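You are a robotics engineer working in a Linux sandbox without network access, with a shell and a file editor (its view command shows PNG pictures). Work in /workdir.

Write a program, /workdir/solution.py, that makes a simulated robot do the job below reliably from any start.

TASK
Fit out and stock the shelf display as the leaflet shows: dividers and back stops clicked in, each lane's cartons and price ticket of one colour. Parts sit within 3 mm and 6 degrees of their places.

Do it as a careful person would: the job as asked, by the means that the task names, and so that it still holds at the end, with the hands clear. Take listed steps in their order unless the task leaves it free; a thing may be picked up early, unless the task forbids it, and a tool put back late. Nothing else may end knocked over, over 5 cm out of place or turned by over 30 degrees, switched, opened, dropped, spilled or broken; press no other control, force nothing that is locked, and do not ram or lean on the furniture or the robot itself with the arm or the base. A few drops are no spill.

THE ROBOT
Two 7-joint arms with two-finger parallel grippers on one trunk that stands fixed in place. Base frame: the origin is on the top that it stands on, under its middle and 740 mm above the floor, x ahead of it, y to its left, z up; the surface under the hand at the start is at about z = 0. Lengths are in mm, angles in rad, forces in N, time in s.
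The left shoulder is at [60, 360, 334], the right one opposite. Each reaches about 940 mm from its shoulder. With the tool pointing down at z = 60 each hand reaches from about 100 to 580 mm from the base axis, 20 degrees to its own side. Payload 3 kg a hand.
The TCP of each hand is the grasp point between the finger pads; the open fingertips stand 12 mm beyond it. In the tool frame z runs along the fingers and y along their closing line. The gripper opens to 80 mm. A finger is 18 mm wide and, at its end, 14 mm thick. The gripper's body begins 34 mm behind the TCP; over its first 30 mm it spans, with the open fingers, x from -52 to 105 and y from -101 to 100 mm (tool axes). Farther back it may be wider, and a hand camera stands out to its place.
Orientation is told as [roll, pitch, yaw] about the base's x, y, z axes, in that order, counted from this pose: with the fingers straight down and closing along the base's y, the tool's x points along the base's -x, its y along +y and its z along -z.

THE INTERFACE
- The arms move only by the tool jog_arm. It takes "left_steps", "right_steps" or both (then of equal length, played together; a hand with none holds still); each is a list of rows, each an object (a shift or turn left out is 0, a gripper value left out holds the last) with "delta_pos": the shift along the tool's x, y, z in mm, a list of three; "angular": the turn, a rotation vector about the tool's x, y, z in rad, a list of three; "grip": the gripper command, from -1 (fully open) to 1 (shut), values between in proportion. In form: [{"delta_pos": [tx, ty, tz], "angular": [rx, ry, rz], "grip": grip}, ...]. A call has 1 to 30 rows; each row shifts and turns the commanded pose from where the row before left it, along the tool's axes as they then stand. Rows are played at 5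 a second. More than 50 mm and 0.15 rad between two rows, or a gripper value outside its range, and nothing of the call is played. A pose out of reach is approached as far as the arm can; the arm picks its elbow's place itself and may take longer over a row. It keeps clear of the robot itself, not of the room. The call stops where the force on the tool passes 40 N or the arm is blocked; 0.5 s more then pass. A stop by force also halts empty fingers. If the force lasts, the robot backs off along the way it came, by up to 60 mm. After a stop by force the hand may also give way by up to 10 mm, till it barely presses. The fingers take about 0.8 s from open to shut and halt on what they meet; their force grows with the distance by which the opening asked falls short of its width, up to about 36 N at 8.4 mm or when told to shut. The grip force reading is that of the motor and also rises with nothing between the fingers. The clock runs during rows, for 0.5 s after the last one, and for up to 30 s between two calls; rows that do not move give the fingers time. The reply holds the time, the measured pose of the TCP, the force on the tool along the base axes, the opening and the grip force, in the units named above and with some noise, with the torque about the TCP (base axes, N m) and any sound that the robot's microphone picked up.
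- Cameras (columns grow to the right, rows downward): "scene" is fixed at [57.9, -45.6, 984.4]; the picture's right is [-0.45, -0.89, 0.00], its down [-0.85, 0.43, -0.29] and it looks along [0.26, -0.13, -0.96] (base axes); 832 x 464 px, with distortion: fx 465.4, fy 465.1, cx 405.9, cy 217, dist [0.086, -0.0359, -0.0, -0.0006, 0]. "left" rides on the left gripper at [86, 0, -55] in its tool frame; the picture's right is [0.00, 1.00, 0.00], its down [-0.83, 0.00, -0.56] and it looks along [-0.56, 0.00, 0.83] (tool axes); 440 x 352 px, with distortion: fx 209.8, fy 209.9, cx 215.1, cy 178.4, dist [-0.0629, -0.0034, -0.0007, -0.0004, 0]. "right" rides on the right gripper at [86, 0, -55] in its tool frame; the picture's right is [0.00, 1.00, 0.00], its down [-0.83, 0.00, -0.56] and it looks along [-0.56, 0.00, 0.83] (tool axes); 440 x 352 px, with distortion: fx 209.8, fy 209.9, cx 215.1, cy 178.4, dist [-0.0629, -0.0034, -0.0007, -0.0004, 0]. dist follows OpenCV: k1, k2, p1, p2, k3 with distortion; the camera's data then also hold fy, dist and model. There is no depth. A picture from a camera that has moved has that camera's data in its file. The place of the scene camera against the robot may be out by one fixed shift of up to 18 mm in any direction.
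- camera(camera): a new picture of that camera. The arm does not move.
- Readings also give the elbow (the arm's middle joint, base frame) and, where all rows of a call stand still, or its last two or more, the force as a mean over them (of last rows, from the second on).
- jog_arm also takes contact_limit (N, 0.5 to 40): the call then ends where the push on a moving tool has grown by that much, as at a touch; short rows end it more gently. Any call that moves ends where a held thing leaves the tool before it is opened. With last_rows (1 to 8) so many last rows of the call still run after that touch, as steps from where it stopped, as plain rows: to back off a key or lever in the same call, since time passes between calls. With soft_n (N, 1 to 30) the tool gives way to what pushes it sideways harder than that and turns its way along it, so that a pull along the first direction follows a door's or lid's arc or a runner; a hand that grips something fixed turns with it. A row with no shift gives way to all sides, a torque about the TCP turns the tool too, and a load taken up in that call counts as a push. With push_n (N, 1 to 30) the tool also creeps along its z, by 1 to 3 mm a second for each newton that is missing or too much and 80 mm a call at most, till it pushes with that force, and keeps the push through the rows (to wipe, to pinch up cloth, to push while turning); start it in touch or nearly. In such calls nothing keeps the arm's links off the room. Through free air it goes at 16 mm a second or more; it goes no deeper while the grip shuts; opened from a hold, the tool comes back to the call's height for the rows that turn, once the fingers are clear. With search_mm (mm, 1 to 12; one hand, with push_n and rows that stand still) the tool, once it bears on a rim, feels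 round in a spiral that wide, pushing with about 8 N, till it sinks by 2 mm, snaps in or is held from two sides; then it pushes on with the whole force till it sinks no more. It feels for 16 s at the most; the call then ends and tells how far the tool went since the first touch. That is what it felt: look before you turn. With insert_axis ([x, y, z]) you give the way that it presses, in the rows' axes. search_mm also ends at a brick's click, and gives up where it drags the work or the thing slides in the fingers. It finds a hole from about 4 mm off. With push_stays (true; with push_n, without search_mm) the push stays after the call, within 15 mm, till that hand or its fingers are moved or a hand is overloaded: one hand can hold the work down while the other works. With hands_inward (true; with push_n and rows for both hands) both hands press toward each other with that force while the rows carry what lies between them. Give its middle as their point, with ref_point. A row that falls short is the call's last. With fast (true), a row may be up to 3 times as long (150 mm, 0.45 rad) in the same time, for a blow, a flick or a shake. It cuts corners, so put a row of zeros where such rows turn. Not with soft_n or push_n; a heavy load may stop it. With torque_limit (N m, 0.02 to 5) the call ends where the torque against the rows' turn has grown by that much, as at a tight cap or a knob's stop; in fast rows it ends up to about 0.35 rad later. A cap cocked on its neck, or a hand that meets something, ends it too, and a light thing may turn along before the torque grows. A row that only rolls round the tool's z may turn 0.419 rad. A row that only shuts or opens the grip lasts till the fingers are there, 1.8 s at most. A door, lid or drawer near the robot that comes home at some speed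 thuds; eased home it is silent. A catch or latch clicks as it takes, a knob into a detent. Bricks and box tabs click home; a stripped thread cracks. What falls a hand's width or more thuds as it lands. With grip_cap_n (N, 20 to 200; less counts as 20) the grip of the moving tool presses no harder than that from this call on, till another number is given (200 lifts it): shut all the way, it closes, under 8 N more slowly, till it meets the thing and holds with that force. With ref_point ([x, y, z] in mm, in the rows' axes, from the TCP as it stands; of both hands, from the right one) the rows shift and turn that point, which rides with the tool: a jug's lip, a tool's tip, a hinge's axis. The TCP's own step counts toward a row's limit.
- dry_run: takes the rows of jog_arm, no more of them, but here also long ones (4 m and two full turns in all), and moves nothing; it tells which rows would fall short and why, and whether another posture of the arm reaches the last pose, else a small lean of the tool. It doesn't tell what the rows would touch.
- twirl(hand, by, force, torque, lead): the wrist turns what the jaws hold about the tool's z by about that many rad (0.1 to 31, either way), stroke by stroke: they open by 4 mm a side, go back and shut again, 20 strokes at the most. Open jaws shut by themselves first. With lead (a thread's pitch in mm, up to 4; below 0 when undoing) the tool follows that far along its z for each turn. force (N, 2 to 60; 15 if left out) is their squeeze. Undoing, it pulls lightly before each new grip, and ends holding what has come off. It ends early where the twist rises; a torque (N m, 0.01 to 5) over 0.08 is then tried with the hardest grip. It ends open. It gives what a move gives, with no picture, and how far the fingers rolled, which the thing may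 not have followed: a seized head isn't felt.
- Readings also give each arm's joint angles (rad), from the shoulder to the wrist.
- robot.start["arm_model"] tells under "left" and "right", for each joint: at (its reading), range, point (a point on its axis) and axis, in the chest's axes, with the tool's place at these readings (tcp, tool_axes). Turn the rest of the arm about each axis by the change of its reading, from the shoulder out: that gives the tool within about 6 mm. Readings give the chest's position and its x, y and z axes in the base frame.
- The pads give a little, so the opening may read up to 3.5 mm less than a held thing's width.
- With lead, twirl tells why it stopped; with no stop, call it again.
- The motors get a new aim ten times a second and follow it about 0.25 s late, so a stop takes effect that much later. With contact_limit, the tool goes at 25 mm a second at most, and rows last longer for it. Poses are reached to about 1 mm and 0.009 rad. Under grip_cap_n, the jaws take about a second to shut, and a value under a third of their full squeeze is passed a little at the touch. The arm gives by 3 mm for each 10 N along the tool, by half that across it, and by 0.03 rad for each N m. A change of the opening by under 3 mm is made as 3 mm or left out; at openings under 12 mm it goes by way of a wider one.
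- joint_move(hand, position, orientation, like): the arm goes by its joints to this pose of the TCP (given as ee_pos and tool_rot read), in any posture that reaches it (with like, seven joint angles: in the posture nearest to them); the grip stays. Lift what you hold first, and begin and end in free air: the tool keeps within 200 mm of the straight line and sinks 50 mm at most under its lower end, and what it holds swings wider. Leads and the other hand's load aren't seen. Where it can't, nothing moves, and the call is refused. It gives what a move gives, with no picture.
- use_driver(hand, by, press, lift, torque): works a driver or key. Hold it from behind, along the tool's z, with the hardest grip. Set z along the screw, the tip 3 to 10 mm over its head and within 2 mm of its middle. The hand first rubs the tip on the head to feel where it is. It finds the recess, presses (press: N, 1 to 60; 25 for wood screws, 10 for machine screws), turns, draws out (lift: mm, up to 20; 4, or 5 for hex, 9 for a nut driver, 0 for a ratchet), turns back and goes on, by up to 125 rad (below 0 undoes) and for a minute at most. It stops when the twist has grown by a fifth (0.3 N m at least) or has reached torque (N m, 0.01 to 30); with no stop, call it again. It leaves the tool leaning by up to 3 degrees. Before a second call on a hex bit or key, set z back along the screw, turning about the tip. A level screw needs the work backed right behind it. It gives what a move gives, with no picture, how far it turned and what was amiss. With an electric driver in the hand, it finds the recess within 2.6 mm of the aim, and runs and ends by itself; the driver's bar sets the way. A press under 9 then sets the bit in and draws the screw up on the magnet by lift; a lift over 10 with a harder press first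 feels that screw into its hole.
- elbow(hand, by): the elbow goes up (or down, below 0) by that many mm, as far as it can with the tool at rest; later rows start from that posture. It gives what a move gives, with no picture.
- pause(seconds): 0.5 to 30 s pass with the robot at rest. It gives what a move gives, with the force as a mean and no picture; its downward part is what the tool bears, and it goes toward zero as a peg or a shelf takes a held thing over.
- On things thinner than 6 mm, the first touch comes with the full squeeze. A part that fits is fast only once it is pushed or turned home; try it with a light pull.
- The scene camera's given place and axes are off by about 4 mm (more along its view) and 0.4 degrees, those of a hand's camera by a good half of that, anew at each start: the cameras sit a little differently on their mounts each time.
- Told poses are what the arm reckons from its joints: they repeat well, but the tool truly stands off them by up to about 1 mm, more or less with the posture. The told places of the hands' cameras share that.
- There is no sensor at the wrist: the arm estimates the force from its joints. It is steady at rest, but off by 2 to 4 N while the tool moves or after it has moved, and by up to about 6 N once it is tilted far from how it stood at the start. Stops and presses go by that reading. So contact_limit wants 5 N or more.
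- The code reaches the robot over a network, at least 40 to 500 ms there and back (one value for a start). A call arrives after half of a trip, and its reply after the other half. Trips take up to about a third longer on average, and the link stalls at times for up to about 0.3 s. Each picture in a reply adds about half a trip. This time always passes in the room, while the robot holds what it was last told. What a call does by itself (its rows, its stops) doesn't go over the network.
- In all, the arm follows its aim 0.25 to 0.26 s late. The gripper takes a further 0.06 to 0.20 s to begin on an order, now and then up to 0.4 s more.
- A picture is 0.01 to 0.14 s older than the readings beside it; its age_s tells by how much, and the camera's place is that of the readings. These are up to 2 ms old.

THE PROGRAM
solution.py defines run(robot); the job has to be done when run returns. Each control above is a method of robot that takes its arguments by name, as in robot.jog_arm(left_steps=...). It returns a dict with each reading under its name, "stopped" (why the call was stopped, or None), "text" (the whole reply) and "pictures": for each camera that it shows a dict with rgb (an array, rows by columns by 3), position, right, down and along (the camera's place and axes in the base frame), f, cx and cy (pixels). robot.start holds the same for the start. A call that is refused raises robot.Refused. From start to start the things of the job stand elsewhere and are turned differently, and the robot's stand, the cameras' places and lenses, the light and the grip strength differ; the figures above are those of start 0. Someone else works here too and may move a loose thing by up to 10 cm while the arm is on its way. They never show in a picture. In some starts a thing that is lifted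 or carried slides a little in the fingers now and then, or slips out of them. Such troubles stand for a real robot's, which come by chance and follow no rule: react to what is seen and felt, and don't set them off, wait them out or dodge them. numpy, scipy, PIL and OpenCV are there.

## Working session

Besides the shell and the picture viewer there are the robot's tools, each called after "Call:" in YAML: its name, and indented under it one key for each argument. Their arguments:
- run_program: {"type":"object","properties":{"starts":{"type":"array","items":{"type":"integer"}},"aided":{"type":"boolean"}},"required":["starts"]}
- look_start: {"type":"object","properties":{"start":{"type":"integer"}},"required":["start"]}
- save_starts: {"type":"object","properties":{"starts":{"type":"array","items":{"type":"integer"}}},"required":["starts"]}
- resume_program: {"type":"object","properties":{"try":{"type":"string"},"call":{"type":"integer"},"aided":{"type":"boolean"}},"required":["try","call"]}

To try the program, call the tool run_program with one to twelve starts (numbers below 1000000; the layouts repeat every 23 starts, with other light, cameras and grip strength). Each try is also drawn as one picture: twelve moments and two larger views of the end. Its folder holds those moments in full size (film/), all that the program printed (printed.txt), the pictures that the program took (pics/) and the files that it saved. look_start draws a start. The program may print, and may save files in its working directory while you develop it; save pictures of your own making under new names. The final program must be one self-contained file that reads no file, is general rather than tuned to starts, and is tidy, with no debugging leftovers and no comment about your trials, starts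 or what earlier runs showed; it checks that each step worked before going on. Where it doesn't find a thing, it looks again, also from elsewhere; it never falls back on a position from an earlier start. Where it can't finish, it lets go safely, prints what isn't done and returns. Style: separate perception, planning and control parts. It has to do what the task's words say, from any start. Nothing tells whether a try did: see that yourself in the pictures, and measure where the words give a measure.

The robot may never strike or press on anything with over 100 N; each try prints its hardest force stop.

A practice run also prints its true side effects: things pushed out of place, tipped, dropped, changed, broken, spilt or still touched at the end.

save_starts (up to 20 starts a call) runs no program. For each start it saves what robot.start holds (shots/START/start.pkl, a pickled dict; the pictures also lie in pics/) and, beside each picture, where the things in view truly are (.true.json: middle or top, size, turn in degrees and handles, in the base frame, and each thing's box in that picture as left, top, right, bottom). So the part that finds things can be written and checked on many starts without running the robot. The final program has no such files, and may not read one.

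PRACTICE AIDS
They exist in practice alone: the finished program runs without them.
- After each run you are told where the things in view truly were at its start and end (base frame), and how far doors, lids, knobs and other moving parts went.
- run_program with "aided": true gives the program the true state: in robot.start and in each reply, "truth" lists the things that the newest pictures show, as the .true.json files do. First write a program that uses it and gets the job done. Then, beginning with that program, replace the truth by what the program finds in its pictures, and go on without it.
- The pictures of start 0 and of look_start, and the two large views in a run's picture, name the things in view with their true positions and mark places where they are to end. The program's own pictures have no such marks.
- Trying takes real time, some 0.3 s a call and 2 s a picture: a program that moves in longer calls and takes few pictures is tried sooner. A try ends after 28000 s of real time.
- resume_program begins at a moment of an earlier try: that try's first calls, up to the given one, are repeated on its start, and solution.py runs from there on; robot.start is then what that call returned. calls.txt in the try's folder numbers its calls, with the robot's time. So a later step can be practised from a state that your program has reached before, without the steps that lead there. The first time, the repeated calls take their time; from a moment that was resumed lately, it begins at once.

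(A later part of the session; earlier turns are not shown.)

```bash
cd /workdir && cat src/e_zwatch.py src/e_workplace.py
```

```text
# =============================================================================
# PERCEPTION: keeping up with what moves
# =============================================================================

ENOUGH_EDGES = 30
FOUND = 0.3  # the least score of a part that is found anew
NEIGHBOURHOOD = 150.0
FREE_STANDING = [(STOP, "purple")] + [(CARTON, colour) for colour in LANE_COLOURS]


@dataclass
class Sighting(Fit):
    """A part's fit, how well the colours bear it out (0 for white parts), and a score from all the evidence."""
    tint: float
    score: float

    def is_above(self, match):
        return self.seen >= ENOUGH_EDGES and self.match >= match

    def is_below(self, match):
        return self.seen >= ENOUGH_EDGES and self.match < match

    def is_gone(self):
        return self.is_below(0.25) and self.tint <= 0


class Watch:
    """Keeps what is known of the workplace in step with new pictures."""

    def __init__(self, place):
        self.place = place

    def locate(self, part, views, doubt, free=False, lean=0.0):
        """Fits a part near its known pose; only a `free` fit changes its height and its tilt."""
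        kind, where, others = part.kind, part.pose @ pose(turn=rot_x(lean)), self.place.things([part])
        doubts = (doubt, doubt, 2 * doubt / kind.size[:2].max(), min(doubt, 4.0), *[min(doubt / 35, 0.12)] * 2)
        count = 6 if free else 3
        for _ in range(4 if free else 1):
            found = fit(part.edges, kind.boxes, where, views, doubts[:count], ALL_MOVES[:count], others)
            where, is_steady = found.pose, not differ(kind, where, found.pose, 1.0, 0.03)
            if is_steady:
                break
        where = right_way_up(views, part, where, others)
        tint = 0.0 if part.colour == "white" else agreement(views, kind, part.colour, where, others)
        trust = 0.64 if part.colour == "white" else ramp(tint, 0, 0.5)
        return Sighting(where, found.match, found.seen, tint, trust * found.match * found.seen / (found.seen + 60))

    def review(self, part, views, doubt=1.5):
        """A sighting of a part as it is thought to rest, unless it is seen much better in some other way."""
        near = self.locate(part, views, doubt)
        leans = (0.0, -0.2, 0.2) if part.kind in (FENCE, TICKET) and is_upright(part.pose) else (0.0,)
        far = [self.locate(part, views, 2.5 if lean else 5.0, True, lean) for lean in leans]
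        far = [one for one in far if one.is_above(near.match + 0.15) and self.place.could_rest(part, one.pose)]
        return max(far, key=lambda one: one.match, default=near)

    def _settled(self, kind, where):
        """The pose in which the part rests squarely on what is under it, if that is near."""
        rest, middle = kind.rest_of(where), apply(where, kind.middle)
        square = flat_pose(0, 0, yaw_of(where @ inverse(rest)), self.place.floor_at(middle) or 0.0) @ rest
        square = shifted(square, (middle - apply(square, kind.middle)) * (1, 1, 0))
        return where if differ(kind, where, square, 1.8, 0.06) else square

    def locate_board(self, board, views, doubt):
        """A board's pose as these pictures give it, its height included; None if they show that it is not there."""
        place, where, fixed = self.place, self.place.boards[board], self.place.fixtures(board)
        if board is not BASE and not fixed:
            return where
        model, others = place.model(board), place.things([board] + fixed)
        near, far = (fit(*model, where, views, (by, by, by / 120, 0.8), LEVEL_MOVES, others) for by in (1.5, doubt))
        found = far if far.match > 1.15 * near.match else near
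        if found.seen < 2 * ENOUGH_EDGES:
            return where
        if found.match < 0.3:
            return None
        place.move(board, found.pose)
        return found.pose

    def _find_board(self, board, views):
        """Looks all over for a board that someone has moved; a holder is known by the coloured parts in its clips."""
        place, before = self.place, self.place.boards[board]
        if board is BASE:
            return find_base(views)
        guesses = [where @ like @ inverse(part.pose) @ before for part in place.fixtures(board) if part.colour != "white"
                   for _, where in find_loose(views, part.kind, part.colour, part.kind.rests[:1], place.holder_height, Boxes())
                   for like in part.kind.likenesses]
        return find_holder(place.model(board), [guess for guess in guesses
                                                if np.all(np.array(apart(before, guess)) < (150, 1.5))], views)

    def locate_held(self, part, held, view, lead):
        """A part's pose in the tool's frame. It counts as having slid down if that matches better by `lead`."""
        (x, y, z), tcp, where = view.tool[:3, :3].T, view.tool[:3, 3], view.tool @ held
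        others = self.place.things()

        def fitted(guess, direction, shift, turn):
            moves = np.array([[*direction, 0, 0, 0], [0, 0, 0, *y], [*np.cross(y, direction), 0, 0, 0], [*y, 0, 0, 0],
                              [0, 0, 0, *x], [0, 0, 0, *z]])
            doubts = (shift, turn, 0.9, 0.8, 0.012, 0.012)
            return fit(part.edges, part.kind.boxes, guess, [view], doubts, moves, others, tcp)

        still = fitted(where, unit(np.cross(y, apply(where, part.kind.middle) - view.eye)), 1.5, 0.02)
        if still.seen < ENOUGH_EDGES:
            return held
        down = unit(y * y[2] - Z)
        slid = [fitted(shifted(where, by * down), down, 4.0, 0.15) for by in (3, 10, 17)]
        slid = [one for one in slid if one.seen >= ENOUGH_EDGES and one.match > still.match + lead
                and part.kind.boxes.at(one.pose).distance(apply(view.tool, PAD_POINTS)).min() < 0]
        return inverse(view.tool) @ max(slid, key=lambda one: one.match, default=still).pose

    def locate_offered(self, part, where, view, giving):
        """The pose of a part that the other hand holds out."""
        return fit(part.edges, part.kind.boxes, where, [view], (3, 3, 0.03, 3, 0.03, 0.03), ALL_MOVES, giving).pose

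    def surprises(self, view, point):
        """Spots near a point where a picture misses a free-standing part, or shows one where none is known."""
        place = self.place
        spots = [part.middle() for part in place.parts if (part.kind, part.colour) in FREE_STANDING and not part.seat
                 and is_near(part.middle(), point) and self.locate(part, [view], 4.0).is_gone()]
        known = Boxes.joined(part.boxes() for part in place.parts).grown(6.0)
        rest = view.without(known)
        known += (LEAFLET_BOXES.at(place.leaflet) + BASE_BULK.at(place.base) + FOOT_ROOM).grown(15.0)
        for _, colour in FREE_STANDING:
            patches = cv2.morphologyEx((rest.votes(colour) > 0.8).astype(np.uint8), cv2.MORPH_OPEN, np.ones((7, 7)))
            _, _, stats, centres = cv2.connectedComponentsWithStats(patches)
            for area, centre in zip(stats[1:, cv2.CC_STAT_AREA], centres[1:]):
                spot = view.at_height(centre, 30.0)
                size = area * (np.linalg.norm(spot - view.eye) / view.focal[0]) ** 2
                if (size > 700 and is_near(spot, point) and place.is_open_ground(spot)
                        and not known.blocks(view.eye, spot[None])[0]):
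                    spots.append(spot)
        return spots

    def update(self, views, point):
        """Goes by pictures from several sides of a point: finds the boards and the parts there anew."""
        place = self.place
        for board, before in list(place.boards.items()):
            if self.locate_board(board, views, 8.0) is None and (where := self._find_board(board, views)) is not None:
                place.move(board, where)
                place.homes[board] = place.boards[board] @ inverse(before) @ place.homes[board]
        sightings = {part: self.review(part, views, 6.0 if part.is_loose() else 1.5)
                     for part in place.parts if is_near(part.middle(), point, 90.0)}
        for part, found in sightings.items():
            if found.is_above(0.45):
                self._accept(part, found.pose)
        doubtful = {part: found for part, found in sightings.items()
                    if found.is_gone() or found.is_below(0.45) and not part.seat and part.colour != "white"}
        unseen = [part for part in place.parts if (part.kind, part.colour) in FREE_STANDING and not part.seat
                  and not (part in sightings and sightings[part].seen >= ENOUGH_EDGES)]
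        for part in self._search(views, doubtful, unseen):
            if part in doubtful and doubtful[part].is_gone() and doubtful[part].is_below(0.15):
                place.lose(part)

    def _accept(self, part, where):
        """Notes a part where it is seen; a carton that stands well within an open seat counts as seated."""
        place = self.place
        if part.seat and not has_strayed(part.kind, part.pose, where):
            return
        place.note(part, self._settled(part.kind, where))
        for seat in place.open_seats(SEATS):
            home = place.base @ seat.pose
            if part.kind is CARTON and part in place.candidates(seat) and not differ(CARTON, home, where, 1.8, 0.06):
                place.note(part, home, seat)

    def _search(self, views, doubtful, unseen):
        """Looks for lost, doubtful and unseen parts wherever no other is known; returns those that were not found."""
        place, sought = self.place, self.place.lost + list(doubtful) + unseen
        for kind, colour in sorted({(part.kind, part.colour) for part in sought}, key=lambda one: (-one[0].size.sum(), one[1])):
            owners = [part for part in sought if (part.kind, part.colour) == (kind, colour)]
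            may_have_fallen = any(part not in unseen for part in owners)
            for score, where in Watch(place.without(doubtful))._strangers(views, kind, colour, may_have_fallen)[:len(owners)]:
                part = min(owners, key=lambda one: misplacement(kind, one.pose, where)[0] + 500 * (one in unseen))
                if score > max(1.3 * doubtful[part].score if part in doubtful else 0.0, FOUND + 0.1 * (part in unseen)):
                    owners.remove(part)
                    sought.remove(part)
                    self._accept(part, where)
        return sought

    def _strangers(self, views, kind, colour, may_have_fallen):
        """Scores and poses of the parts of a kind that the pictures show besides the known ones, the surest first."""
        place = self.place
        alike = Boxes.joined(part.boxes() for part in place.parts if part.colour == colour).grown(2.0)
        masked = [view.without(alike + LEAFLET_TILES.at(place.leaflet) if colour == "white" else alike) for view in views]
        flat = [where for _, where in find_loose(masked, kind, colour, kind.rests, place.floor_at, place.things())[:4]]
        found = [self.review(Part(kind, colour, where), views) for where in flat + place.sockets(kind) * may_have_fallen]
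        for spot in likely_spots(masked, colour, place.is_open_ground(MAP_POINTS)) if may_have_fallen else ():
            found += [self.locate(Part(kind, colour, where), views, 4.0, free=True)
                      for where in tumbled_poses(masked, kind, colour, spot, place.solid())]
        stranger = Part(kind, colour, None)
        DEBUG.extend((kind, colour, one, one.score, place.could_rest(stranger, one.pose), place.is_open_ground(apply(one.pose, kind.middle))) for one in found)
        return separate([(one.score, one.pose) for one in found
                         if place.could_rest(stranger, one.pose) and place.is_open_ground(apply(one.pose, kind.middle))], kind)


DEBUG = []


def right_way_up(views, part, where, others):
    """A block's outline leaves open which end is its top: the upper one, unless its print tells otherwise."""
    kind = part.kind
    if len(kind.likenesses) == 1:
        return where
    lead = print_lead(views, kind, part.colour, where, others) if kind.heading and abs(where[2, 2]) < 0.9 else where[2, 2]
    return where @ kind.upside_down if lead < -0.02 else where


def is_near(spot, point, more=0.0):
    return np.linalg.norm((spot - point)[:2]) < NEIGHBOURHOOD + more


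def has_strayed(kind, home, where, is_rough=False):
    """Whether a part that is seen at this pose has left its place; one that stands straight in its socket is right."""
    return differ(kind, home, where, 4.2 if kind.rim or is_rough else 2.7, 0.14 if is_rough else 0.095)


def differ(kind, a, b, distance, angle):
    """Whether two poses of a part lie farther apart than this."""
    return bool(np.any(np.array(misplacement(kind, a, b)) > (distance, angle)))


# =============================================================================
# PERCEPTION: what is known of the workplace
# =============================================================================

BENCH_FRONT, BENCH_MIDDLE = -85.0, (350.0, -300.0, 0.0)
TALLEST = 270.0  # nothing on the bench stands higher than this
TALLEST_PART = 140.0
TALLEST_LOOSE = 90.0


@dataclass(eq=False)
class Part:
    kind: Kind
    colour: str
    pose: np.ndarray
    seat: Seat = None
    mishaps: Counter = field(default_factory=Counter)  # for each hand and grasp
    moves: int = 0

    @property
    def edges(self):
        return self.kind.edges[self.colour]

    @property
    def name(self):
        return self.kind.name if len(self.kind.colours) == 1 else f"{self.colour} {self.kind.name}"

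    def boxes(self):
        return self.kind.boxes.at(self.pose)

    def middle(self):
        return apply(self.pose, self.kind.middle)

    def is_loose(self):
        """Whether it is neither in its seat nor in a clip."""
        return not self.seat and (self.kind in (CARTON, STOP) or not is_upright(self.pose))


class Workplace:
    """The bench and the things on it, as the pictures have shown them."""

    def __init__(self):
        self.ahead = self.right = 0.0
        self.leaflet = self.lanes = None
        self.boards, self.homes = {}, {}  # their poses now, and before the robot slid them
        self.parts, self.lost = [], []
        self.out_of_reach = []  # hands, and the spots that they have failed to get to

    @property
    def base(self):
        return self.boards[BASE]

    def left(self):
        """Where the kit ends to the left; other people's things may stand beyond."""
        return max(board.plate.at(where).corners()[..., 1].max() for board, where in self.boards.items()) + 25

    def room(self, height=0.0):
        """Walls, leaflet and the bench, filled to a height; what is not known is taken to be full."""
        known = not self.missing()
        left = self.left() if known else -2500
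        boxes = Boxes.spanning((BENCH_FRONT, 1500, -2500, 2500, -100, height if known else TALLEST_PART),
                               (self.ahead, 1500, -2500, 2500, 0, 2000), (-1000, 1500, -2500, self.right, 0, 2000),
                               (170, 400, left, 2500, 0, 75), (400, 1500, left, 2500, 0, TALLEST))
        return boxes + LEAFLET_BOXES.at(self.leaflet) if known else boxes

    def things(self, without=(), fine=True):
        """The boards and the parts."""
        boards = [(BASE_BULK if board is BASE and not fine else board.boxes).at(where)
                  for board, where in self.boards.items() if board not in without]
        return Boxes.joined(boards + [part.boxes() for part in self.parts if part not in without])

    def candidates(self, seat):
        return [part for part in self.parts
                if part.kind is seat.kind and part.colour == seat.colour(self.lanes) and not part.seat]

    def open_seats(self, seats):
        return [seat for seat in seats if all(part.seat is not seat for part in self.parts)]

    def board_under(self, point):
        return next((board for board, where in self.boards.items()
                     if board.plate.at(where).distance((point[0], point[1], 1.0))[0] <= 0), None)

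    def riders(self, board):
        return [part for part in self.parts if self.board_under(part.middle()) is board]

    def fixtures(self, board):
        """The parts that sit fast on a board: clicked into the base, or upright in a holder's clips."""
        if board is BASE:
            return [part for part in self.parts if part.seat and part.kind.clicks]
        return [part for part in self.riders(board) if part.kind not in (STOP, CARTON) and is_upright(part.pose)]

    def model(self, board):
        """The edges and boxes of a board with its fixtures."""
        fixed = [(part, inverse(self.boards[board]) @ part.pose) for part in self.fixtures(board)]
        return (Edges.joined([BASE_EDGES] * (board is BASE) + [part.edges.at(where) for part, where in fixed]),
                Boxes.joined([board.boxes] + [part.kind.boxes.at(where) for part, where in fixed]))

    def move(self, board, where):
        """Notes a new pose of a board, and of the parts that ride on it."""
        where = flat_pose(*where[:2, 3], yaw_of(where))
        for part in self.riders(board):
            part.pose = where @ inverse(self.boards[board]) @ part.pose
        self.boards[board] = where

    def lose(self, part):
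        part.seat = None
        self.parts = [other for other in self.parts if other is not part]
        self.lost.append(part)

    def note(self, part, where, seat=None):
        part.pose, part.seat = where, seat
        self.parts = [other for other in self.parts if other is not part] + [part]
        self.lost = [other for other in self.lost if other is not part]

    def without(self, parts):
        other = copy.copy(self)
        other.parts = [part for part in self.parts if part not in parts]
        return other

    def after_move(self, board, where):
        other = copy.copy(self)
        other.parts, other.boards = [copy.copy(part) for part in self.parts], dict(self.boards)
        other.move(board, where)
        return other

    def floor_at(self, point):
        """The height of what a thing would lie on there, or None beyond the kit's part of the bench."""
        if not (BENCH_FRONT < point[0] < self.ahead and self.right < point[1] < 640):
            return None
        board = self.board_under(point)
        return board.height if board else 0.0

    def holder_height(self, point):
        """The same for a thing that stands on a holder, wherever that may be."""
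        return None if self.floor_at(point) is None else BOARD

    def is_open_ground(self, points):
        """For each point, whether a part of the kit could be at that spot."""
        x, y = points[..., 0], points[..., 1]
        return ((BENCH_FRONT < x) & (x < self.ahead) & (self.right < y) & (y < self.left() + 100)
                & (LEAFLET_BOXES.at(self.leaflet).distance(points * (1, 1, 0) + 30 * Z).min(-1) > 5))

    def solid(self, without=()):
        """The bench, the leaflet, the boards' plates and the parts."""
        plates = Boxes.joined(board.plate.at(where) for board, where in self.boards.items())
        return self.room()[:1] + LEAFLET_BOXES.at(self.leaflet) + plates + self.things([*without, *self.boards])

    def could_rest(self, part, where):
        """Whether a part at this pose would neither be sunk in something nor float."""
        boxes, solid = part.kind.boxes.at(where), self.solid([part])
        return boxes.gap(solid) > -4.5 and boxes.gap(solid + self.things([part])) < 4.5

    def sockets(self, kind):
        """The poses of the empty seats and clips for a kind of part."""
        poses = ([self.base @ seat.pose for seat in SEATS if seat.kind is kind]
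                 + [where @ stand for board, where in self.boards.items() for other, stand in board.stands if other is kind])
        return [where for where in poses
                if all(misplacement(kind, where, part.pose)[0] > 15 for part in self.parts if part.kind is kind)]

    def note_walls(self, views):
        """The walls stand where the bench is seen to end, and beyond wherever the arms have been."""
        arms = np.vstack([sphere_places(hand, views[0].joints[hand]) for hand in HANDS])
        radius = np.tile(SPHERES[:, 3], 2)
        ahead, right = bench_ends(views)
        self.ahead, self.right = max(ahead, (arms[:, 0] + radius).max()), min(right, (arms[:, 1] - radius).min())

    def read_survey(self, views):
        """Finds the kit as it was laid out; loose parts that are not found count as lost."""
        self.leaflet, self.lanes = find_leaflet(views)
        headers = find_loose(views, HEADER, "yellow", HEADER.rests[:1], self.holder_height, Boxes())[:2]
        racks = [where @ like @ inverse(RACK.stands[-1][1]) for _, where in headers for like in HEADER.likenesses]
        stops = find_loose(views, STOP, "purple", STOP.rests[:1], self.holder_height, Boxes())[:3]
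        trays = [where @ inverse(stand) for _, where in stops for stand in TRAY_STOPS]
        poses = {BASE: find_base(views), RACK: find_holder(holder_model(RACK), racks, views),
                 TRAY: find_holder(holder_model(TRAY), trays, views)}
        self.boards = {board: where for board, where in poses.items() if where is not None}
        self.homes = dict(self.boards)
        self.parts = [Part(kind, kind.colours[0], where @ stand)
                      for board, where in self.boards.items() for kind, stand in board.stands]
        tickets = [part for part in self.parts if part.kind is TICKET]
        for ticket, colour in zip(tickets, ticket_colours(views, [part.pose for part in tickets], self.things(tickets))):
            ticket.colour = colour
        self.lost = []
        for kind, colour, count in [(STOP, "purple", 3)] + [(CARTON, colour, 2) for colour in LANE_COLOURS]:
            found = find_loose(views, kind, colour, kind.rests, self.floor_at, self.things())
            found = [Part(kind, colour, where) for score, where in found[:count] if score > 0.12]
            self.parts += found
            self.lost += [Part(kind, colour, pose(BENCH_MIDDLE)) for _ in range(count - len(found))]

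    def missing(self):
        """What has not been found and cannot be done without."""
        return ["leaflet"] * (self.leaflet is None) + [board.name for board in (BASE, RACK, TRAY) if board not in self.boards]

    def marks(self):
        """Things that stand flat and sharp enough to calibrate the cameras on."""
        return ([(BASE_EDGES[::2] if board is BASE else holder_model(board)[0], where) for board, where in self.boards.items()]
                + [(part.edges, part.pose) for part in self.parts if part.kind is CARTON and part.pose[2, 2] > 0.999])
```

```bash
cd /workdir && cat src/g_tasks.py; cat dev/sub.py dev/build.sh dev/trace.py dev/hook.py dev/drop.py dev/ev.sh
```

```text
# =============================================================================
# PLANNING: what to do next
# =============================================================================

SHORT_DRAG, WIDEST_TURN = 43.0, 0.35  # a board stays well within 5 cm and 30 degrees of how it stood, if it can
WORTH_A_DRAG = 15.0
MOST_MOVES = 8  # of one part, before it is no longer moved just to get it into the open
FRICTION_LEVER = 0.71  # the mean lever of a plate's friction on the bench, as a share of half its diagonal
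# The room that the palm needs round the base and round a ticket, and that which the base's cartons take from it.
ROOM_ROUND_BASE = Boxes.spanning((-202, 202, -25, 45, 84, 150), (-170, 170, -120, 120, 84, 150))
ROOM_ROUND_TICKET = Boxes.spanning((-103, 103, -25, 25, 0, 150))
STOCK = Boxes.spanning((-91, 91, -57, 15, 0, 150))


def next_carry(place, seats):
    """The next carry toward filling the seats: for the first seat that can be served, with the handiest part.

    What has fallen onto the base is taken off it first."""
    for part in place.riders(BASE):
        if not is_upright(part.pose) and (carry := carry_away(place, part)):
            return carry
    for seat in seats:
        best = None
        for part in place.candidates(seat):
            best = route(place, part, seat, best.cost if best else np.inf) or best
        if best:
            return best
    for seat in seats:
        for part in place.candidates(seat):
            points = [part.middle(), apply(place.base @ seat.pose, part.kind.middle)]
            if carry := clearing_carry(place, part, points, functools.partial(route, seat=seat)):
                return carry
    return None


def way_to_leave(place, hold):
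    """A station and an access for a part as it is now held: its target if possible, else anywhere safe."""
    part, target, grasp = hold.part, hold.target, hold.true_grasp()

    def planned():
        where = place.boards[target.board] @ target.on_board if target.board else target.where
        return [Station(place, part, where @ like, 0.0, target.seat, target.rim) for like in part.kind.likenesses
                if hold.tries < 4 and is_vacant(place, part, where)]

    def laid_down():
        poses = [pose(turn=rot_z(yaw) @ TOOL_DOWN) @ hold.pose for yaw in np.arange(8) * np.pi / 4]
        return [Station(place, part, shifted(where, (*spot, -part.kind.boxes.at(where).corners()[..., 2].min())))
                for spot in bench_spots(place, part, 3) for where in poses]

    def trial(station):
        _, (access,) = yield from accesses(station.cost, [(station, hold.hand, grasp, False)])
        yield station, access

    for stations in (planned, lambda: resting_stations(place, part) if hold.tries < 7 else [], laid_down):
        found = cheapest(map(trial, stations()), OUT_OF_REACH_COST)
        if found:
            return found
    return None


def carry_away(place, part, points=()):
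    """A carry that puts a part down in the open as it is, well away from these points."""
    source, spots = Station(place, part, part.pose), bench_stations(place, part, part.pose, 4, points)
    return (best_carry(place, source, spots, 8.0) or best_carry(place, source, spots, more=rough_grasps(part))
            if part.moves < MOST_MOVES else None)


def rescue(place, seats):
    """A carry that gets a needed part out of a spot from which it has no way to its seat."""
    needed = (part for seat in seats for part in place.candidates(seat)
              if any(best_access(end, False) for end in seat_stations(place, part, seat)))
    for part in dict.fromkeys(needed):
        if carry := carry_away(place, part, [part.middle()]) or clearing_carry(place, part, [part.middle()], carry_away):
            return carry
    return None


def clearing_carry(place, part, points, plan):
    """A carry that takes a loose part away from these points, so that a plan for another part can be found."""
    def distance(other):
        return min(np.linalg.norm(other.middle() - point) for point in points)

    near = sorted((other for other in place.parts if other is not part and other.is_loose() and distance(other) < 190),
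                  key=distance)
    if near and plan(place.without(near), part):
        culprits = (other for other in near if plan(place.without([other]), part))
        for other in itertools.chain(culprits, near):
            if carry := carry_away(place, other, points):
                return carry
    return None


def crampedness(place, board, where):
    """By how many mm the work on a board at this pose would lack room: at an arm's foot, or for the hand's palm."""
    def near_foot(spot, needed):
        return max(needed - min(np.linalg.norm(spot[:2, 3] - SHOULDER[hand][:2]) for hand in HANDS), 0)

    def hemmed_in(room, around):
        return 2 * max(8 - room.gap(around), 0)

    if board is BASE:
        seats = [near_foot(where @ seat.pose, 230 if seat.pose[1, 3] < -30 else 205) for seat in place.open_seats(SEATS)]
        around = LEAFLET_BOXES.at(place.leaflet) + TRUNK
        return np.linalg.norm(seats) + hemmed_in(ROOM_ROUND_BASE.at(where), around)
    spots = [where @ inverse(place.boards[board]) @ part.pose for part in place.fixtures(board) if part.kind is TICKET]
    return np.linalg.norm([near_foot(spot, 180) + hemmed_in(ROOM_ROUND_TICKET.at(spot), STOCK.at(place.base))
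                           for spot in spots])


def drawback(place, board, where):
    """What speaks against a pose of a board: lack of room, and how far it is from where it stood."""
    distance, angle = apart(place.homes[board], where)
    if distance > board.leeway or angle > WIDEST_TURN:
        return np.inf
    return crampedness(place, board, where) + 20 * angle + 0.5 * max(distance - SHORT_DRAG, 0)


def dragged(board, where, point, shift, steps=10):
    """The poses that a board slides through when one of its points is drawn along a straight line."""
    poses, radius = [where], FRICTION_LEVER * np.linalg.norm(board.plate.half[0, :2])
    for _ in range(steps):
        lever = poses[-1][:3, :3] @ (point - board.plate.middle[0]) * (1, 1, 0)
        turn = np.cross(lever, shift / steps) / (radius ** 2 + lever @ lever)
        poses.append(moved(poses[-1], np.concatenate([shift / steps, turn]), apply(poses[-1], point)))
    return poses


def drag_options(place, board, limit):
    """Ways to slide a board that leave it less cramped, the best first: a grip, the poses, and the parts in the way."""
    start, riders = place.boards[board], place.riders(board)
    loose = [part for part in place.parts if not place.board_under(part.middle())]
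    around = place.room()[1:] + place.things([board] + riders + loose)
    room = min(board.plate.at(start).gap(around), 6.0) - 0.5
    grips = [Station(place, Part(kind, kind.colours[0], start @ spot), start @ spot) for kind, spot in board.handles]
    options = []
    for grip in (grip for grip in grips if best_access(grip, True, 7.0)):
        for heading, length in itertools.product(np.arange(24) * np.pi / 12, range(13, int(board.leeway) + 20, 7)):
            poses = dragged(board, start, grip.on_board[:3, 3], length * rot_z(heading) @ X)
            cost = drawback(place, board, poses[-1]) + 0.1 * length
            swept = Boxes.joined(board.plate.at(where) for where in poses[2::2])
            if cost < limit and swept.gap(around) > room:
                blockers = [part for part in loose if swept.gap(part.boxes()) < 8]
                options.append((cost + WORTH_A_DRAG * len(blockers), grip, poses, blockers))
    return [option[1:] for option in sorted(options, key=lambda option: option[0]) if option[0] < limit]


def boxes_in_a_ticket(place, board):
    """Whether a ticket on this board will be hard to take once the cartons stand on the base."""
    later = place.without([part for part in place.parts if part.kind is not TICKET])
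    later.parts += [Part(CARTON, seat.colour(place.lanes), place.base @ seat.pose, seat) for seat in SEATS if seat.kind is CARTON]
    return any(part.kind is TICKET and not best_access(Station(later, part, part.pose), True, 5.0)
               for part in place.fixtures(board))


def drags(place, board, gain):
    """Carries that slide a board so as to gain this much, or that first clear its way, each with its outcome."""
    for grip, poses, blockers in drag_options(place, board, drawback(place, board, place.boards[board]) - gain)[:40]:
        after = place.without(blockers).after_move(board, poses[-1])
        carry = best_carry(place, grip, [Station(after, grip.part, poses[-1] @ grip.on_board)], 12.0)
        if carry and not blockers:
            yield replace(carry, slide=poses), after
        elif carry and (carry := carry_away(place, blockers[0], apply(poses[-1], board.plate.corners()[0]))):
            yield carry, after


def early_drag(place):
    """A carry toward getting a cramped board into the open while it can still be gripped; None if none is called for."""
    cramped = (board for board, where in place.boards.items() if crampedness(place, board, where) > WORTH_A_DRAG
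               and (board is BASE or boxes_in_a_ticket(place, board)))
    return next((carry for board in cramped for carry, _ in drags(place, board, WORTH_A_DRAG)), None)


def freeing_drag(place, seats):
    """A carry toward sliding a board to where one of the seats can be served."""
    cramped = (board for board, where in place.boards.items() if crampedness(place, board, where) > 0)
    return next((carry for board in cramped for carry, after in itertools.islice(drags(place, board, -WORTH_A_DRAG), 5)
                 if any(route(after, part, seat) for seat in seats for part in after.candidates(seat))), None)
def sub(p,*pairs):
    p='/workdir/src/'+p if '/' not in p else p
    s=open(p).read()
    for a,b in zip(pairs[::2],pairs[1::2]):
        assert s.count(a)==1,(p,a,s.count(a))
        s=s.replace(a,b)
    open(p,'w').write(s)
#!/bin/bash
# build.sh [extra.py ...]  -> development build with tracing
cd /workdir; cat src/*.py dev/trace.py "$@" dev/hook.py > solution.py; python3 -m py_compile solution.py && echo built


# ---- development tracing (not part of the final program) ----
import pickle as _pk
def _P(T): return np.array([*T[:3,3],np.degrees(yaw_of(T)),np.degrees(np.arccos(min(T[2,2],1)))]).round(1)
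def _D(T): return np.array([*T[:3,3],*np.degrees(rotvec_of(T[:3,:3]))]).round(1)
_LOG=open('trace.txt','w'); _J=[None]; _STATES={}
def note(*a):
    r=_J[0].rig.robot if _J[0] else None
    print(f"{r.n:4d} {r.last['t']:6.1f}" if r else '',*a,file=_LOG,flush=True)
_KINDS={k.name:k for k in (DIVIDER,STOP,FENCE,CARTON,TICKET,HEADER)}
_TN={'divider':'divider','back stop':'stop','fence':'fence','carton':'carton','ticket':'ticket','header':'header'}
def _truth(part,where,reach=150):
    T=[t for t in (_J[0].rig.robot.truth or []) if _TN.get(part.kind.name,'base') in t['name']]
    m=apply(where,part.kind.middle)
    if not T: return ''
    t=min(T,key=lambda t:np.linalg.norm(np.array(t['centre'])-m)); d=np.array(t['centre'])-m
    if np.linalg.norm(d)>reach: return ''
    dy=(t['yaw']-np.degrees(yaw_of(where))+90)%180-90
    return f"| true {d.round(1)} dyaw {dy:.0f} tilt {t.get('tilt')}/{np.degrees(np.arccos(min(where[2,2],1))):.0f}"
def _wrap(cls,name,after=None,before=None):
    f=getattr(cls,name)
    def g(self,*a,**k):
        m=before(self,*a,**k) if before else None
        r=f(self,*a,**k)
        if after: after(self,m,r,*a,**k)
        return r
    setattr(cls,name,g)
def _acc(a): return f"{a.hand} c{a.cost:.1f} w{a.grasp.width:.0f} o{a.opening:.1f} tip{apply(a.grasp.tool,(0,0,12)).round(0)} lean{np.degrees(np.arccos(min(1,-a.tools[-1][2,2]))):.0f} n{len(a.tools)} h{a.height:.0f} q{a.joints[0].round(1)}"
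def _state():
    j=_J[0]; d=dict(j.place.__dict__)
    for key in('parts','lost'): d[key]=[(p.kind.name,p.colour,p.pose,SEATS.index(p.seat) if p.seat else None) for p in d[key]]
    for key in('boards','homes'): d[key]={b.name:T for b,T in d[key].items()}
    _STATES[j.rig.robot.n]=dict(place=d,mount=j.rig.mount); _pk.dump(_STATES,open('states.pkl','wb'))
def _carry(self,c,*a):
    _state(); TAG[0]=c.source.part.name
    note(f"CARRY {c.source.part.name} {_P(c.source.where)} -> {_P(c.target.where)} {'seat' if c.target.seat else 'rest'} {'HANDOVER' if c.handover else ''} cost {c.cost:.1f}\n      take {_acc(c.take)}\n      leave {_acc(c.leave)}")
_wrap(Handler,'carry',before=_carry); _wrap(Handler,'drag',before=_carry)
_wrap(Job,'__init__',after=lambda s,m,r,*a:_J.__setitem__(0,s))
_wrap(Job,'look_again',before=lambda s,p:(_state(),note('LOOK AGAIN',p.round(),[q.name for q in s.place.lost])))
_wrap(Job,"search",before=lambda s,p:(_state(),note("SEARCH",[q.name for q in s.place.lost])))
_wrap(Watch,"update",before=lambda s,v,p:(_state(),note("  UPDATE",len(v),p.round())))
_wrap(Job,'survey',after=lambda s,m,r:note('SURVEYED',s.place.lanes,len(s.place.parts),_P(s.place.base)))
_wrap(Watch,'locate',before=lambda s,p,*a,**k:p.pose,after=lambda s,m,r,p,v,doubt,*a,**k:(doubt!=4.0 or r.is_gone()) and note(f"  locate{doubt:.0f}{'F' if k.get('free') else ''} {p.name} {_P(m)[:2]} {_D(inverse(m)@r.pose)} m{r.match:.2f} n{r.seen} t{r.tint:.1f} v{len(v)}",_truth(p,r.pose)))
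_wrap(Watch,'_find_board',after=lambda s,m,r,b,*a:note('  FIND',b.name,None if r is None else _P(r),_LAST[0]))
_wrap(Watch,'locate_board',before=lambda s,b,*a:s.place.boards[b],after=lambda s,m,r,b,*a:note('  '+b.name,None if r is None else _D(inverse(m)@r),_LAST[0]))
_wrap(Watch,'locate_held',after=lambda s,m,r,p,h,v,*a:note('  held',_D(r@inverse(h)),_LAST[1:],_truth(p,v.tool@r)))
_wrap(Watch,'locate_offered',after=lambda s,m,r,p,w,*a:note('  offered',_D(inverse(w)@r),_LAST[0],_truth(p,r)))
_wrap(Watch,'update',before=lambda s,*a:{p:(p.pose,p.seat,p in s.place.lost) for p in s.place.parts+s.place.lost},after=lambda s,m,r,*a:[note('  CHANGED',p.name,_P(p.pose),'lost' if p in s.place.lost else 'unseated' if o[1] and not p.seat else '',_truth(p,p.pose)) for p,o in m.items() if (p in s.place.lost)!=o[2] or p.seat is not o[1] or differ(p.kind,p.pose,o[0],3,.1)])
_wrap(Watch,'surprises',after=lambda s,m,r,*a:r and note('  SURPRISE',np.round(r).tolist()))
_wrap(Handler,'leave',before=lambda s,st,a:s.arms.hold.tries and note('  RELEAVE',_P(st.where),_acc(a)))
_wrap(Setback,'__init__',after=lambda s,m,r,*a:(note('SETBACK',a[0]),_SB.append(a[0])))
_fit=fit; _LAST=['','']
def fit(*a,**k):
    r=_fit(*a,**k); _LAST[:]=[f'm{r.match:.2f} n{r.seen}',*_LAST[1:][-3:],round(float(r.match),2)]; return r
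_GOAL=[None]
_wrap(Handler,'_insert',before=lambda s,t,st:_GOAL.__setitem__(0,(t[-1],st)),after=lambda s,m,r,*a:_GOAL.__setitem__(0,None))
def _jog(s,m,r,h,*a,**k):
    st=(s.reply['stopped'] or '').replace('stopped in ','').replace('the force on the tool changed by as much as was asked; the commanded pose now lies on the row\'s line, as far along as the tool got','touch')
    extra=[x for x in s.reply['text'].split('chest axes')[-1].split('\n')[1:] if x.startswith('heard')]
    if _GOAL[0]:
        g,station=_GOAL[0]; e=station.where[:3,:3].T@(s.tool(h)[:3,3]-g[:3,3])
        if e[2]<station.rim+3 or st: note('   ins',e.round(1),s.force(h),{x:y for x,y in k.items() if x in('push_n','search_mm')} or '',st,extra or '')
    elif st or extra: note('   jog',s.tool(h)[:3,3],s.force(h),st,extra or '')
_wrap(Rig,'jog',after=_jog)
_wrap(Rig,'set_fingers',after=lambda s,m,r,h,o,**k:(o==0 or s.reply['stopped']) and note('  shut',s.opening(h),s.reply[h+'_gripper_force'],s.force(h),s.reply['stopped'] or ''))
_print=print
def print(*a,**k):
    if 'file' in k: return _print(*a,**k)
    if str(a[0]).startswith('Not done'): _LEFT.append(a[0])
    if not isinstance(a[0],Setback): note('PRINT',*a)
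_LEFT=[]; _SB=[]
class _Cap(Exception): pass
def _att(s,*a):
    if len(_SB)>_CAP[0]: raise _Cap()
_CAP=[14]
_wrap(Job,'attempt',before=_att)
def restore(job,state):
    d=dict(state['place'])
    for key in('parts','lost'): d[key]=[Part(_KINDS[k],c,T,None if s is None else SEATS[s]) for k,c,T,s in d[key]]
    for key in('boards','homes'): d[key]={b:d[key][b.name] for b in (BASE,RACK,TRAY)}
    job.place.__dict__.update(d); job.rig.mount=state['mount']


import pickle as _pk, time as _tm, traceback as _tb
np.set_printoptions(precision=1,suppress=True,linewidth=170)
class _Rec:
    def __init__(s,r):
        s._r=r; s.start=r.start; s.Refused=r.Refused; s.last=r.start; s.shots=[]; s.n=0; s.log=[]; s.truth=r.start.get('truth')
        if not all(h in (r.start.get('pictures') or {}) for h in HANDS):
            s.start=s.last=dict(r.pause(seconds=0.5)); s.start['pictures']={h:r.camera(camera=h)['pictures'][h] for h in HANDS}; s.n=3
        for h in HANDS: s._keep(h,s.start)
    def _keep(s,c,r):
        d=dict(r['pictures'][c]); d['rgb']=cv2.imencode('.png',d['rgb'])[1]; d.update(cam=c,truth=r.get('truth'),call=s.n,tag=TAG[0],read={k:v for k,v in s.last.items() if k not in('pictures','truth')}); s.shots.append(d)
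    def __getattr__(s,k):
        f=getattr(s._r,k)
        def g(**a):
            try: r=f(**a)
            except s.Refused as e: print('refused',s.n,k,str(e)[:200],np.round(a.get('like',0),2)); raise
            s.n+=1
            if k=='camera': s._keep(a['camera'],r); s.truth=r.get('truth')
            elif k!='dry_run': s.last=r; s.log.append((s.n,k,a,{k:v for k,v in r.items() if k not in('pictures','truth')}))
            return r
        return g
TAG=['']
_run=run
def run(robot):
    rec=_Rec(robot); t0=_tm.time(); c0=_tm.process_time()
    try: _run(rec)
    except _Cap: _print('CAPPED')
    except Exception: _print(_tb.format_exc()[-700:])
    finally:
        _pk.dump(rec.shots,open('shots.pkl','wb')); _pk.dump(rec.log,open('log.pkl','wb')); _print('real %.0f cpu %.0f sim %.0f calls %d setbacks %d open %d'%(_tm.time()-t0,_tm.process_time()-c0,rec.last['t'],rec.n,len(_SB),len(_LEFT)))

# ---- development: lets parts fall on purpose, to practise the recovery ----
_DR=dict(rng=None,mode=None,done=set()); _CAP[0]=45
_ODDS={'carton':.35,'back stop':.3,'divider':.15,'fence':.25,'ticket':.25}
def _slip(arms):
    rig=arms.rig; hand=arms.hold.hand; _DR['mode']=None
    note('DROP',arms.hold.part.name,_P(rig.tool(hand)@arms.hold.pose))
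    rig.set_fingers(hand,rig.opening(hand)+8); rig.set_fingers(hand,0)
def _plan_drop(s):
    if _DR['rng'] is None: _DR['rng']=np.random.default_rng(int(_J[0].first_views[0].rgb.sum())+_SEED)
    r=_DR['rng']; p=s.arms.hold.part; _DR['mode']=None
    if p not in _DR['done'] and r.random()<_ODDS.get(p.kind.name,0):
        u=r.random(); _DR['mode']=['up',r.uniform(.1,1)] if u<.6 else ['hop',r.integers(1,4)]
    _DR['done'].add(p)
_SEED=0
_wrap(Handler,'_lift',before=_plan_drop)
def _drop_up(s,*a):
    m=_DR['mode']; h=s.arms.hold
    if m and m[0]=='up' and h and h.hand in s.way_down:
        aim=s.rig.aim[h.hand]; ch=spaced([aim]+[t for t in s.way_down[h.hand][::-1] if t[2,3]>aim[2,3]+2],5)
        s.rig.jog(h.hand,*ch[1:max(int(m[1]*len(ch)),2)]); _slip(s.arms)
_wrap(Handler,'withdraw',before=_drop_up)
def _drop_hop(s,m_,r,hand,*a):
    m=_DR['mode']
    if m and m[0]=='hop' and s.hold and s.hold.hand==hand:
        m[1]-=1
        if m[1]<=0: _slip(s)
_wrap(Arms,'_hop',after=_drop_hop)
#!/bin/bash
cd /workdir; export OMP_NUM_THREADS=1
python3 dev/evalcases.py 0 "$@" & (sleep 1; python3 dev/evalcases.py 1 "$@"); wait
python3 - <<'E'
import pickle
o={**pickle.load(open('/tmp/ev0.pkl','rb')),**pickle.load(open('/tmp/ev1.pkl','rb'))}
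for n in sorted(o,key=lambda n:[int(x) for x in n.split('_')]): print(o[n]['line'].replace('back stop','stop'))
E
```

```bash
cd /workdir && cat src/d_models.py | sed -n 1,210p; grep -n "class Hold" -A45 src/g_routes.py src/g_grasps.py | cut -d- -f3- | head -60
```

```text
# =============================================================================
# THE KIT: shapes of its parts, each upright on its origin with its front toward -y
# =============================================================================

PLATE = 7.0  # thickness of the base's plate
BOARD = 8.0  # thickness of the boards that the parts come on
CLIP_HEIGHT = 8.0
PITCH = 66.0
LANES = PITCH * np.array([-1, 0, 1])
DIVIDER_PLACES = PITCH * np.array([-1.5, -0.5, 0.5, 1.5])
HEADER_ROW, STOP_ROW, CARTON_ROWS, FENCE_ROW, TICKET_ROW = 86.0, 34.0, (-2.5, -39.5), -64.0, -88.0
LANE_COLOURS = ("blue", "orange", "green")
HALF_TURN = pose(turn=rot_z(np.pi))
BLEED = 0.3  # how far a bright background eats into a block's outline


def base_model():
    """The base's edges and boxes: a plate with walled sockets, which narrow from their mouths to the parts' size."""
    lines, spans = [], [(-113, 113, -98, 98, 0, PLATE)]
    floor, mouth, outer = 0.45, 1.5, 3.5

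    def wall(a, b, outward, height, corners=(0, 0), free=True):
        a, b, outward = np.array([*a, PLATE]), np.array([*b, PLATE]), np.array([*outward, 0.0])
        for facing, low, high in ((-outward, floor, mouth), (outward, outer, outer))[:1 + free]:
            for shift, cue in ((low * outward, "dark"), (high * outward + height * Z, "light")):
                lines.append(Edges.line(a + shift, b + shift, facing, -Z, cue))
        along = outer * unit(b - a)
        spans.append(np.column_stack([a - corners[0] * along + mouth * outward,
                                      b + corners[1] * along + outer * outward + height * Z]).ravel())

    def slot(x, y, kind, free_ends=True):
        length, width = kind.size[:2] / 2
        for side in (-1, 1):
            wall((x - length, y + side * width), (x + length, y + side * width), (0, side), kind.rim)
            wall((x + side * length, y - width), (x + side * length, y + width), (side, 0), kind.rim, (1, 1), free_ends)

    def seat(x, closed, open_end, kind, free_sides=True):
        width, back = kind.size[0] / 2, np.sign(closed - open_end)
        wall((x - width, closed), (x + width, closed), (0, back), kind.rim)
        for side in (-1, 1):
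            inner = x + side * width
            wall((inner, closed), (inner, open_end), (side, 0), kind.rim, (1, 0), free_sides or abs(inner) > 100)

    for x in DIVIDER_PLACES:
        seat(x, 70, 58, DIVIDER)
        seat(x, -70, -58, DIVIDER, False)
    for x in LANES:
        seat(x, STOP_ROW + 17, STOP_ROW - 17, STOP)
        slot(x, FENCE_ROW, FENCE, False)
        slot(x, TICKET_ROW, TICKET)
    slot(0, HEADER_ROW, HEADER)
    for side in (-1, 1):
        lines.append(Edges.line((-113, side * 98, PLATE - 0.5), (113, side * 98, PLATE - 0.5), Z, side * Y, "grey", 4))
        lines.append(Edges.line((side * 113, -98, PLATE - 0.5), (side * 113, 98, PLATE - 0.5), Z, side * X, "grey", 4))
    return Edges.joined(lines), Boxes.spanning(*spans)


def pad_edges(opening):
    """The outline of the dark finger pads, in the tool's frame."""
    lines = []
    for side in (-1, 1):
        corners = [(x, 0.3 + side * (opening / 2 + y), z) for x, y, z in
                   ((-9.0, 2, -5.4), (-9.0, 8.36, -5.4), (8.6, 9.44, -4.5), (8.6, 9.27, 9.5), (8.6, 1.5, 9.5))]
        faces = ((-Z, -X), (-Z, side * Y), (X, side * Y), (X, Z))
        lines += [Edges.line(a, b, *pair, "dark", step=1.5) for a, b, pair in zip(corners, corners[1:], faces)]
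    return Edges.joined(lines)


def leaflet_model():
    """The outline of the leaning A3 sheet and of its view from above, and the room that its stand takes."""
    lines = []
    for (left, right, low, high), cue in (((-210, 210, 0, 297), "grey"), (LEAFLET_PLAN, "dark")):
        corners = [(left, high, 0), (left, low, 0), (right, low, 0), (right, high, 0)]
        for a, b, side in zip(corners, corners[1:], (-X, -Y, X)):
            lines.append(Edges.line(a, b, Z, side, cue, crease=True, step=6))
    boxes = Boxes.spanning((-212, 212, 0, 300, -12, 2)).at(LEAFLET_SHEET)
    boxes += Boxes.spanning(*[(-212, 212, 10 + 0.577 * high, 215, 0, high) for high in (70, 140, 210)])
    return Edges.joined(lines).at(LEAFLET_SHEET), boxes


class Kind:
    """A kind of part. `outline` gives its edges for a colour, and `sides` the turns that lay it on its other faces.

    `heading` gives the heights between which it bears more print than near its foot, and a size that no print passes."""

    def __init__(self, name, size, rim, colours, boxes=None, outline=None, sides=(), heading=None, clicks=False):
        self.name, self.size, self.rim, self.colours, self.clicks = name, np.array(size, float), rim, colours, clicks
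        self.middle, self.heading = self.size[2] / 2 * Z, heading
        self.upside_down = pose(2 * self.middle, rot_y(np.pi))
        self.boxes = boxes or Boxes(self.middle, self.size / 2)
        self.edges = {colour: outline(colour) if outline else block_outline(size, colour) for colour in colours}
        self.skin = self.boxes.skin(4.0 if max(size) < 100 else 8.0)
        self.likenesses = [np.eye(4)] if boxes else [np.eye(4), HALF_TURN]
        self.rests = [np.eye(4)]
        for turn in sides:
            lying = pose(-turn @ self.middle, turn)
            self.rests.append(shifted(lying, -self.boxes.at(lying).corners()[..., 2].min() * Z))

    def rest_of(self, where):
        """The rest that is most like a pose, but for a turn about the vertical and for the part's symmetries."""
        rests = [rest @ like for rest in self.rests for like in self.likenesses]
        return max(rests, key=lambda rest: rest[2, :3] @ where[2, :3])


def block_outline(size, colour):
    x, y, z = np.array(size) / (2, 2, 1) - BLEED * np.array([1, size[1] > 10, 1])
    low = BLEED * (size[1] < 10)
    return Edges.prism([(-y, low), (y, low), (y, z), (-y, z)], x, colour, 2.5 if x < 50 else 5)


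def stop_outline(colour):
    return (Edges.prism([(-17, 0), (17, 0), (17, 6), (-13, 6), (-13, 58), (-17, 58)], 18, colour, 2.0)
            + Edges.prism([(-13, 6), (13, 6), (-13, 37.5)], 1.7, colour, 3.0))


def fence_outline(colour):
    """Only a fence's top is sure to look bright; its ends count for more, as they alone may show from above."""
    block = block_outline((44, 3, 38), colour)
    half, _, top = block.point.max(0)
    ends = [Edges.line((x, -1.5, top), (x, 1.5, top), Z, x * X, colour, 0.5, True, 0.6) for x in (-half, half)]
    block.cue[block.point[:, 2] < top - 0.1] = CUE["shaded"]
    return Edges.joined([block, *ends])


QUARTER = np.pi / 2
DIVIDER = Kind("divider", (7, 140, 50), 10, ("white",),
               Boxes.spanning((-3.5, 3.5, 0, 70, 0, 50), (-3.5, 3.5, -70, 0, 0, 27))
               + Boxes.spanning((-3.5, 3.5, 0, 73.7, -22, 0)).at(pose((0, -70, 27), rot_x(np.arctan2(23, 70)))),
               lambda colour: Edges.prism([(-70, 0), (70, 0), (70, 50), (0, 50), (-70, 27)], 3.5, colour, 3),
               (rot_y(QUARTER), rot_y(-QUARTER)), clicks=True)
STOP = Kind("back stop", (36, 34, 58), 6, ("purple",),
            Boxes.spanning((-18, 18, -17, -13, 0, 58), (-18, 18, -13, 17, 0, 6), (-2, 2, -13, 4, 6, 17),
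                           (-2, 2, -13, -6, 17, 29)),
            stop_outline, (rot_x(QUARTER), rot_y(QUARTER), rot_y(-QUARTER), rot_x(-np.pi + np.arctan2(52, 30))),
            clicks=True)
FENCE = Kind("fence", (44, 3, 38), 10, ("white",), outline=fence_outline, sides=(rot_x(QUARTER),))
CARTON = Kind("carton", (50, 34, 80), 0, LANE_COLOURS, sides=(rot_x(QUARTER), rot_y(QUARTER)), heading=(55, 73, 23))
TICKET = Kind("ticket", (48, 3, 30), 7, LANE_COLOURS, sides=(rot_x(QUARTER),), heading=(22.5, 26.5, 45))
HEADER = Kind("header", (200, 4, 125), 21, ("yellow",), sides=(rot_x(QUARTER),))


@dataclass(eq=False)
class Board:
    """A flat thing that parts stand on; its plate is the first of its boxes.

    `stands` are the kinds and poses of the parts that come in its clips, and `handles` those of pairs of walls by which
    it can be gripped. It may be slid by `leeway` mm from where it stood."""
    name: str
    boxes: Boxes
    stands: list
    handles: list = ()
    leeway: float = 0.0

    def __post_init__(self):
        self.plate, self.height = self.boxes[:1], 2 * self.boxes.half[0, 2]


def holder_boxes(plate, clips):
    return Boxes.spanning((*plate, 0, BOARD), *[(*clip, BOARD, BOARD + CLIP_HEIGHT) for clip in clips])


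def wall_pairs(name, size, spots, floor, yaw=0.0):
    kind = Kind(name, size, 0, ("dark",))
    return [(kind, flat_pose(x, y, yaw, floor)) for x, y in spots]


BASE_EDGES, BASE_BOXES = base_model()
BASE_BULK = Boxes.spanning((-113, 113, -98, 98, 0, PLATE + 10), (-105, 105, 80, 92, 0, PLATE + 21))
BASE = Board("base", BASE_BOXES, [],
             wall_pairs("header's slot", (18, 11, 21), [(x, HEADER_ROW) for x in LANES], PLATE)
             + wall_pairs("stop's seat", (18, 43, 6), [(x, STOP_ROW - 7) for x in LANES], PLATE, QUARTER)
             + wall_pairs("front slots", (18, 34, 7), [(x, (FENCE_ROW + TICKET_ROW) / 2) for x in LANES], PLATE), 85.0)
RACK_COLUMNS, TRAY_COLUMNS = (-69, -23, 23, 69), (-75, 0, 75)
RACK = Board("rack", holder_boxes((-103, 103, -80, 166), [(x - 10, x + 10, 149, 161) for x in (-74, 74)]
                                  + [(x - 7, x + 7, y - 8, y + 8) for x in RACK_COLUMNS for y in (-52, 52)]),
             [(DIVIDER, pose((x, 0, BOARD))) for x in RACK_COLUMNS] + [(HEADER, pose((0, 155, BOARD)))])
TRAY_CLIPS = [(x, y) for y in (0, -48) for x in TRAY_COLUMNS]
TRAY = Board("tray", holder_boxes((-113, 113, -70, 93), [(x - 13, x + 13, y - 5, y + 5) for x, y in TRAY_CLIPS]),
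             [(TICKET if y else FENCE, pose((x, y, BOARD))) for x, y in TRAY_CLIPS],
             wall_pairs("tray's clip", (26, 10, CLIP_HEIGHT), TRAY_CLIPS, BOARD), 42.0)
TRAY_STOPS = [pose((x, 66, BOARD)) for x in TRAY_COLUMNS]
LEAFLET_SHEET = pose(turn=rot_x(np.pi / 3))
LEAFLET_PLAN = (61.5, 140.5, 13, 81.5)
LEAFLET_EDGES, LEAFLET_BOXES = leaflet_model()
LEAFLET_TILES = Boxes.spanning(*[(x, x + 54, y, y + 62, -6, 0) for x in range(-216, 216, 54)
                                 for y in range(-8, 300, 62)]).at(LEAFLET_SHEET)


@dataclass(eq=False)
class Seat:
    """A part's place in the base's frame; `lane` counts from the left, for parts that go by colour."""
    kind: Kind
    pose: np.ndarray
    lane: int = None

    def colour(self, lanes):
        return self.kind.colours[0] if self.lane is None else lanes[self.lane]


def lane_seats(kind, y):
    return [Seat(kind, pose((LANES[lane], y, PLATE)), lane if len(kind.colours) > 1 else None) for lane in (0, 2, 1)]


# The leaflet's steps. Within a step the middle lane comes last, so that the fingers have neighbours only there.
STEPS = [[Seat(DIVIDER, pose((x, 0, PLATE))) for x in DIVIDER_PLACES],
         lane_seats(STOP, STOP_ROW), lane_seats(FENCE, FENCE_ROW), *[lane_seats(CARTON, y) for y in CARTON_ROWS],
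         lane_seats(TICKET, TICKET_ROW), [Seat(HEADER, pose((0, HEADER_ROW, PLATE)))]]
SEATS = [seat for step in STEPS for seat in step]
src/g_routes.py:35:class Hold:
    """A part in a hand: its pose in the tool's frame, the grasp in which it was taken, and where it is to go."""
    part: Part
    hand: str
    pose: np.ndarray
    grasp: Grasp
    target: Station
    tries: int = 0
    misses: int = 0

    def has_slid(self):
        return apart(inverse(self.pose), self.grasp.tool)[0] > 3.0

    def boxes(self):
        return self.part.kind.boxes.at(self.pose)

    def true_grasp(self):
        return replace(self.grasp, tool=inverse(self.pose))


def cheapest(trials, limit=np.inf):
    """Each trial yields rising costs and at last its plan; the cheapest goes on, and those far on are favoured."""
    queue = [(0.0, 0, k, trial) for k, trial in enumerate(trials)]
    while queue:
        _, stage, k, trial = heapq.heappop(queue)
        found = next(trial, np.inf)
        if not isinstance(found, float):
            return found
        if found < limit:
            heapq.heappush(queue, (found - 0.25 * stage, stage + 1, k, trial))
    return None


def accesses(cost, ends):
    """A trial of the accesses (station, hand, grasp, taking), quick checks first; returns the cost and the accesses."""
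    costs, found = [USUAL_COST] * len(ends), []
    yield cost + sum(costs)
    for k, (station, hand, grasp, taking) in enumerate(ends):
        costs[k] = float(station.least_cost(hand, grasp, taking))
        yield cost + sum(costs)
    for k, (station, hand, grasp, _) in enumerate(ends):
        found.append(station.access(hand, grasp))
        costs[k] = float(found[-1].cost) if found[-1] else np.inf
        yield cost + sum(costs)
    return cost + sum(costs), found
```

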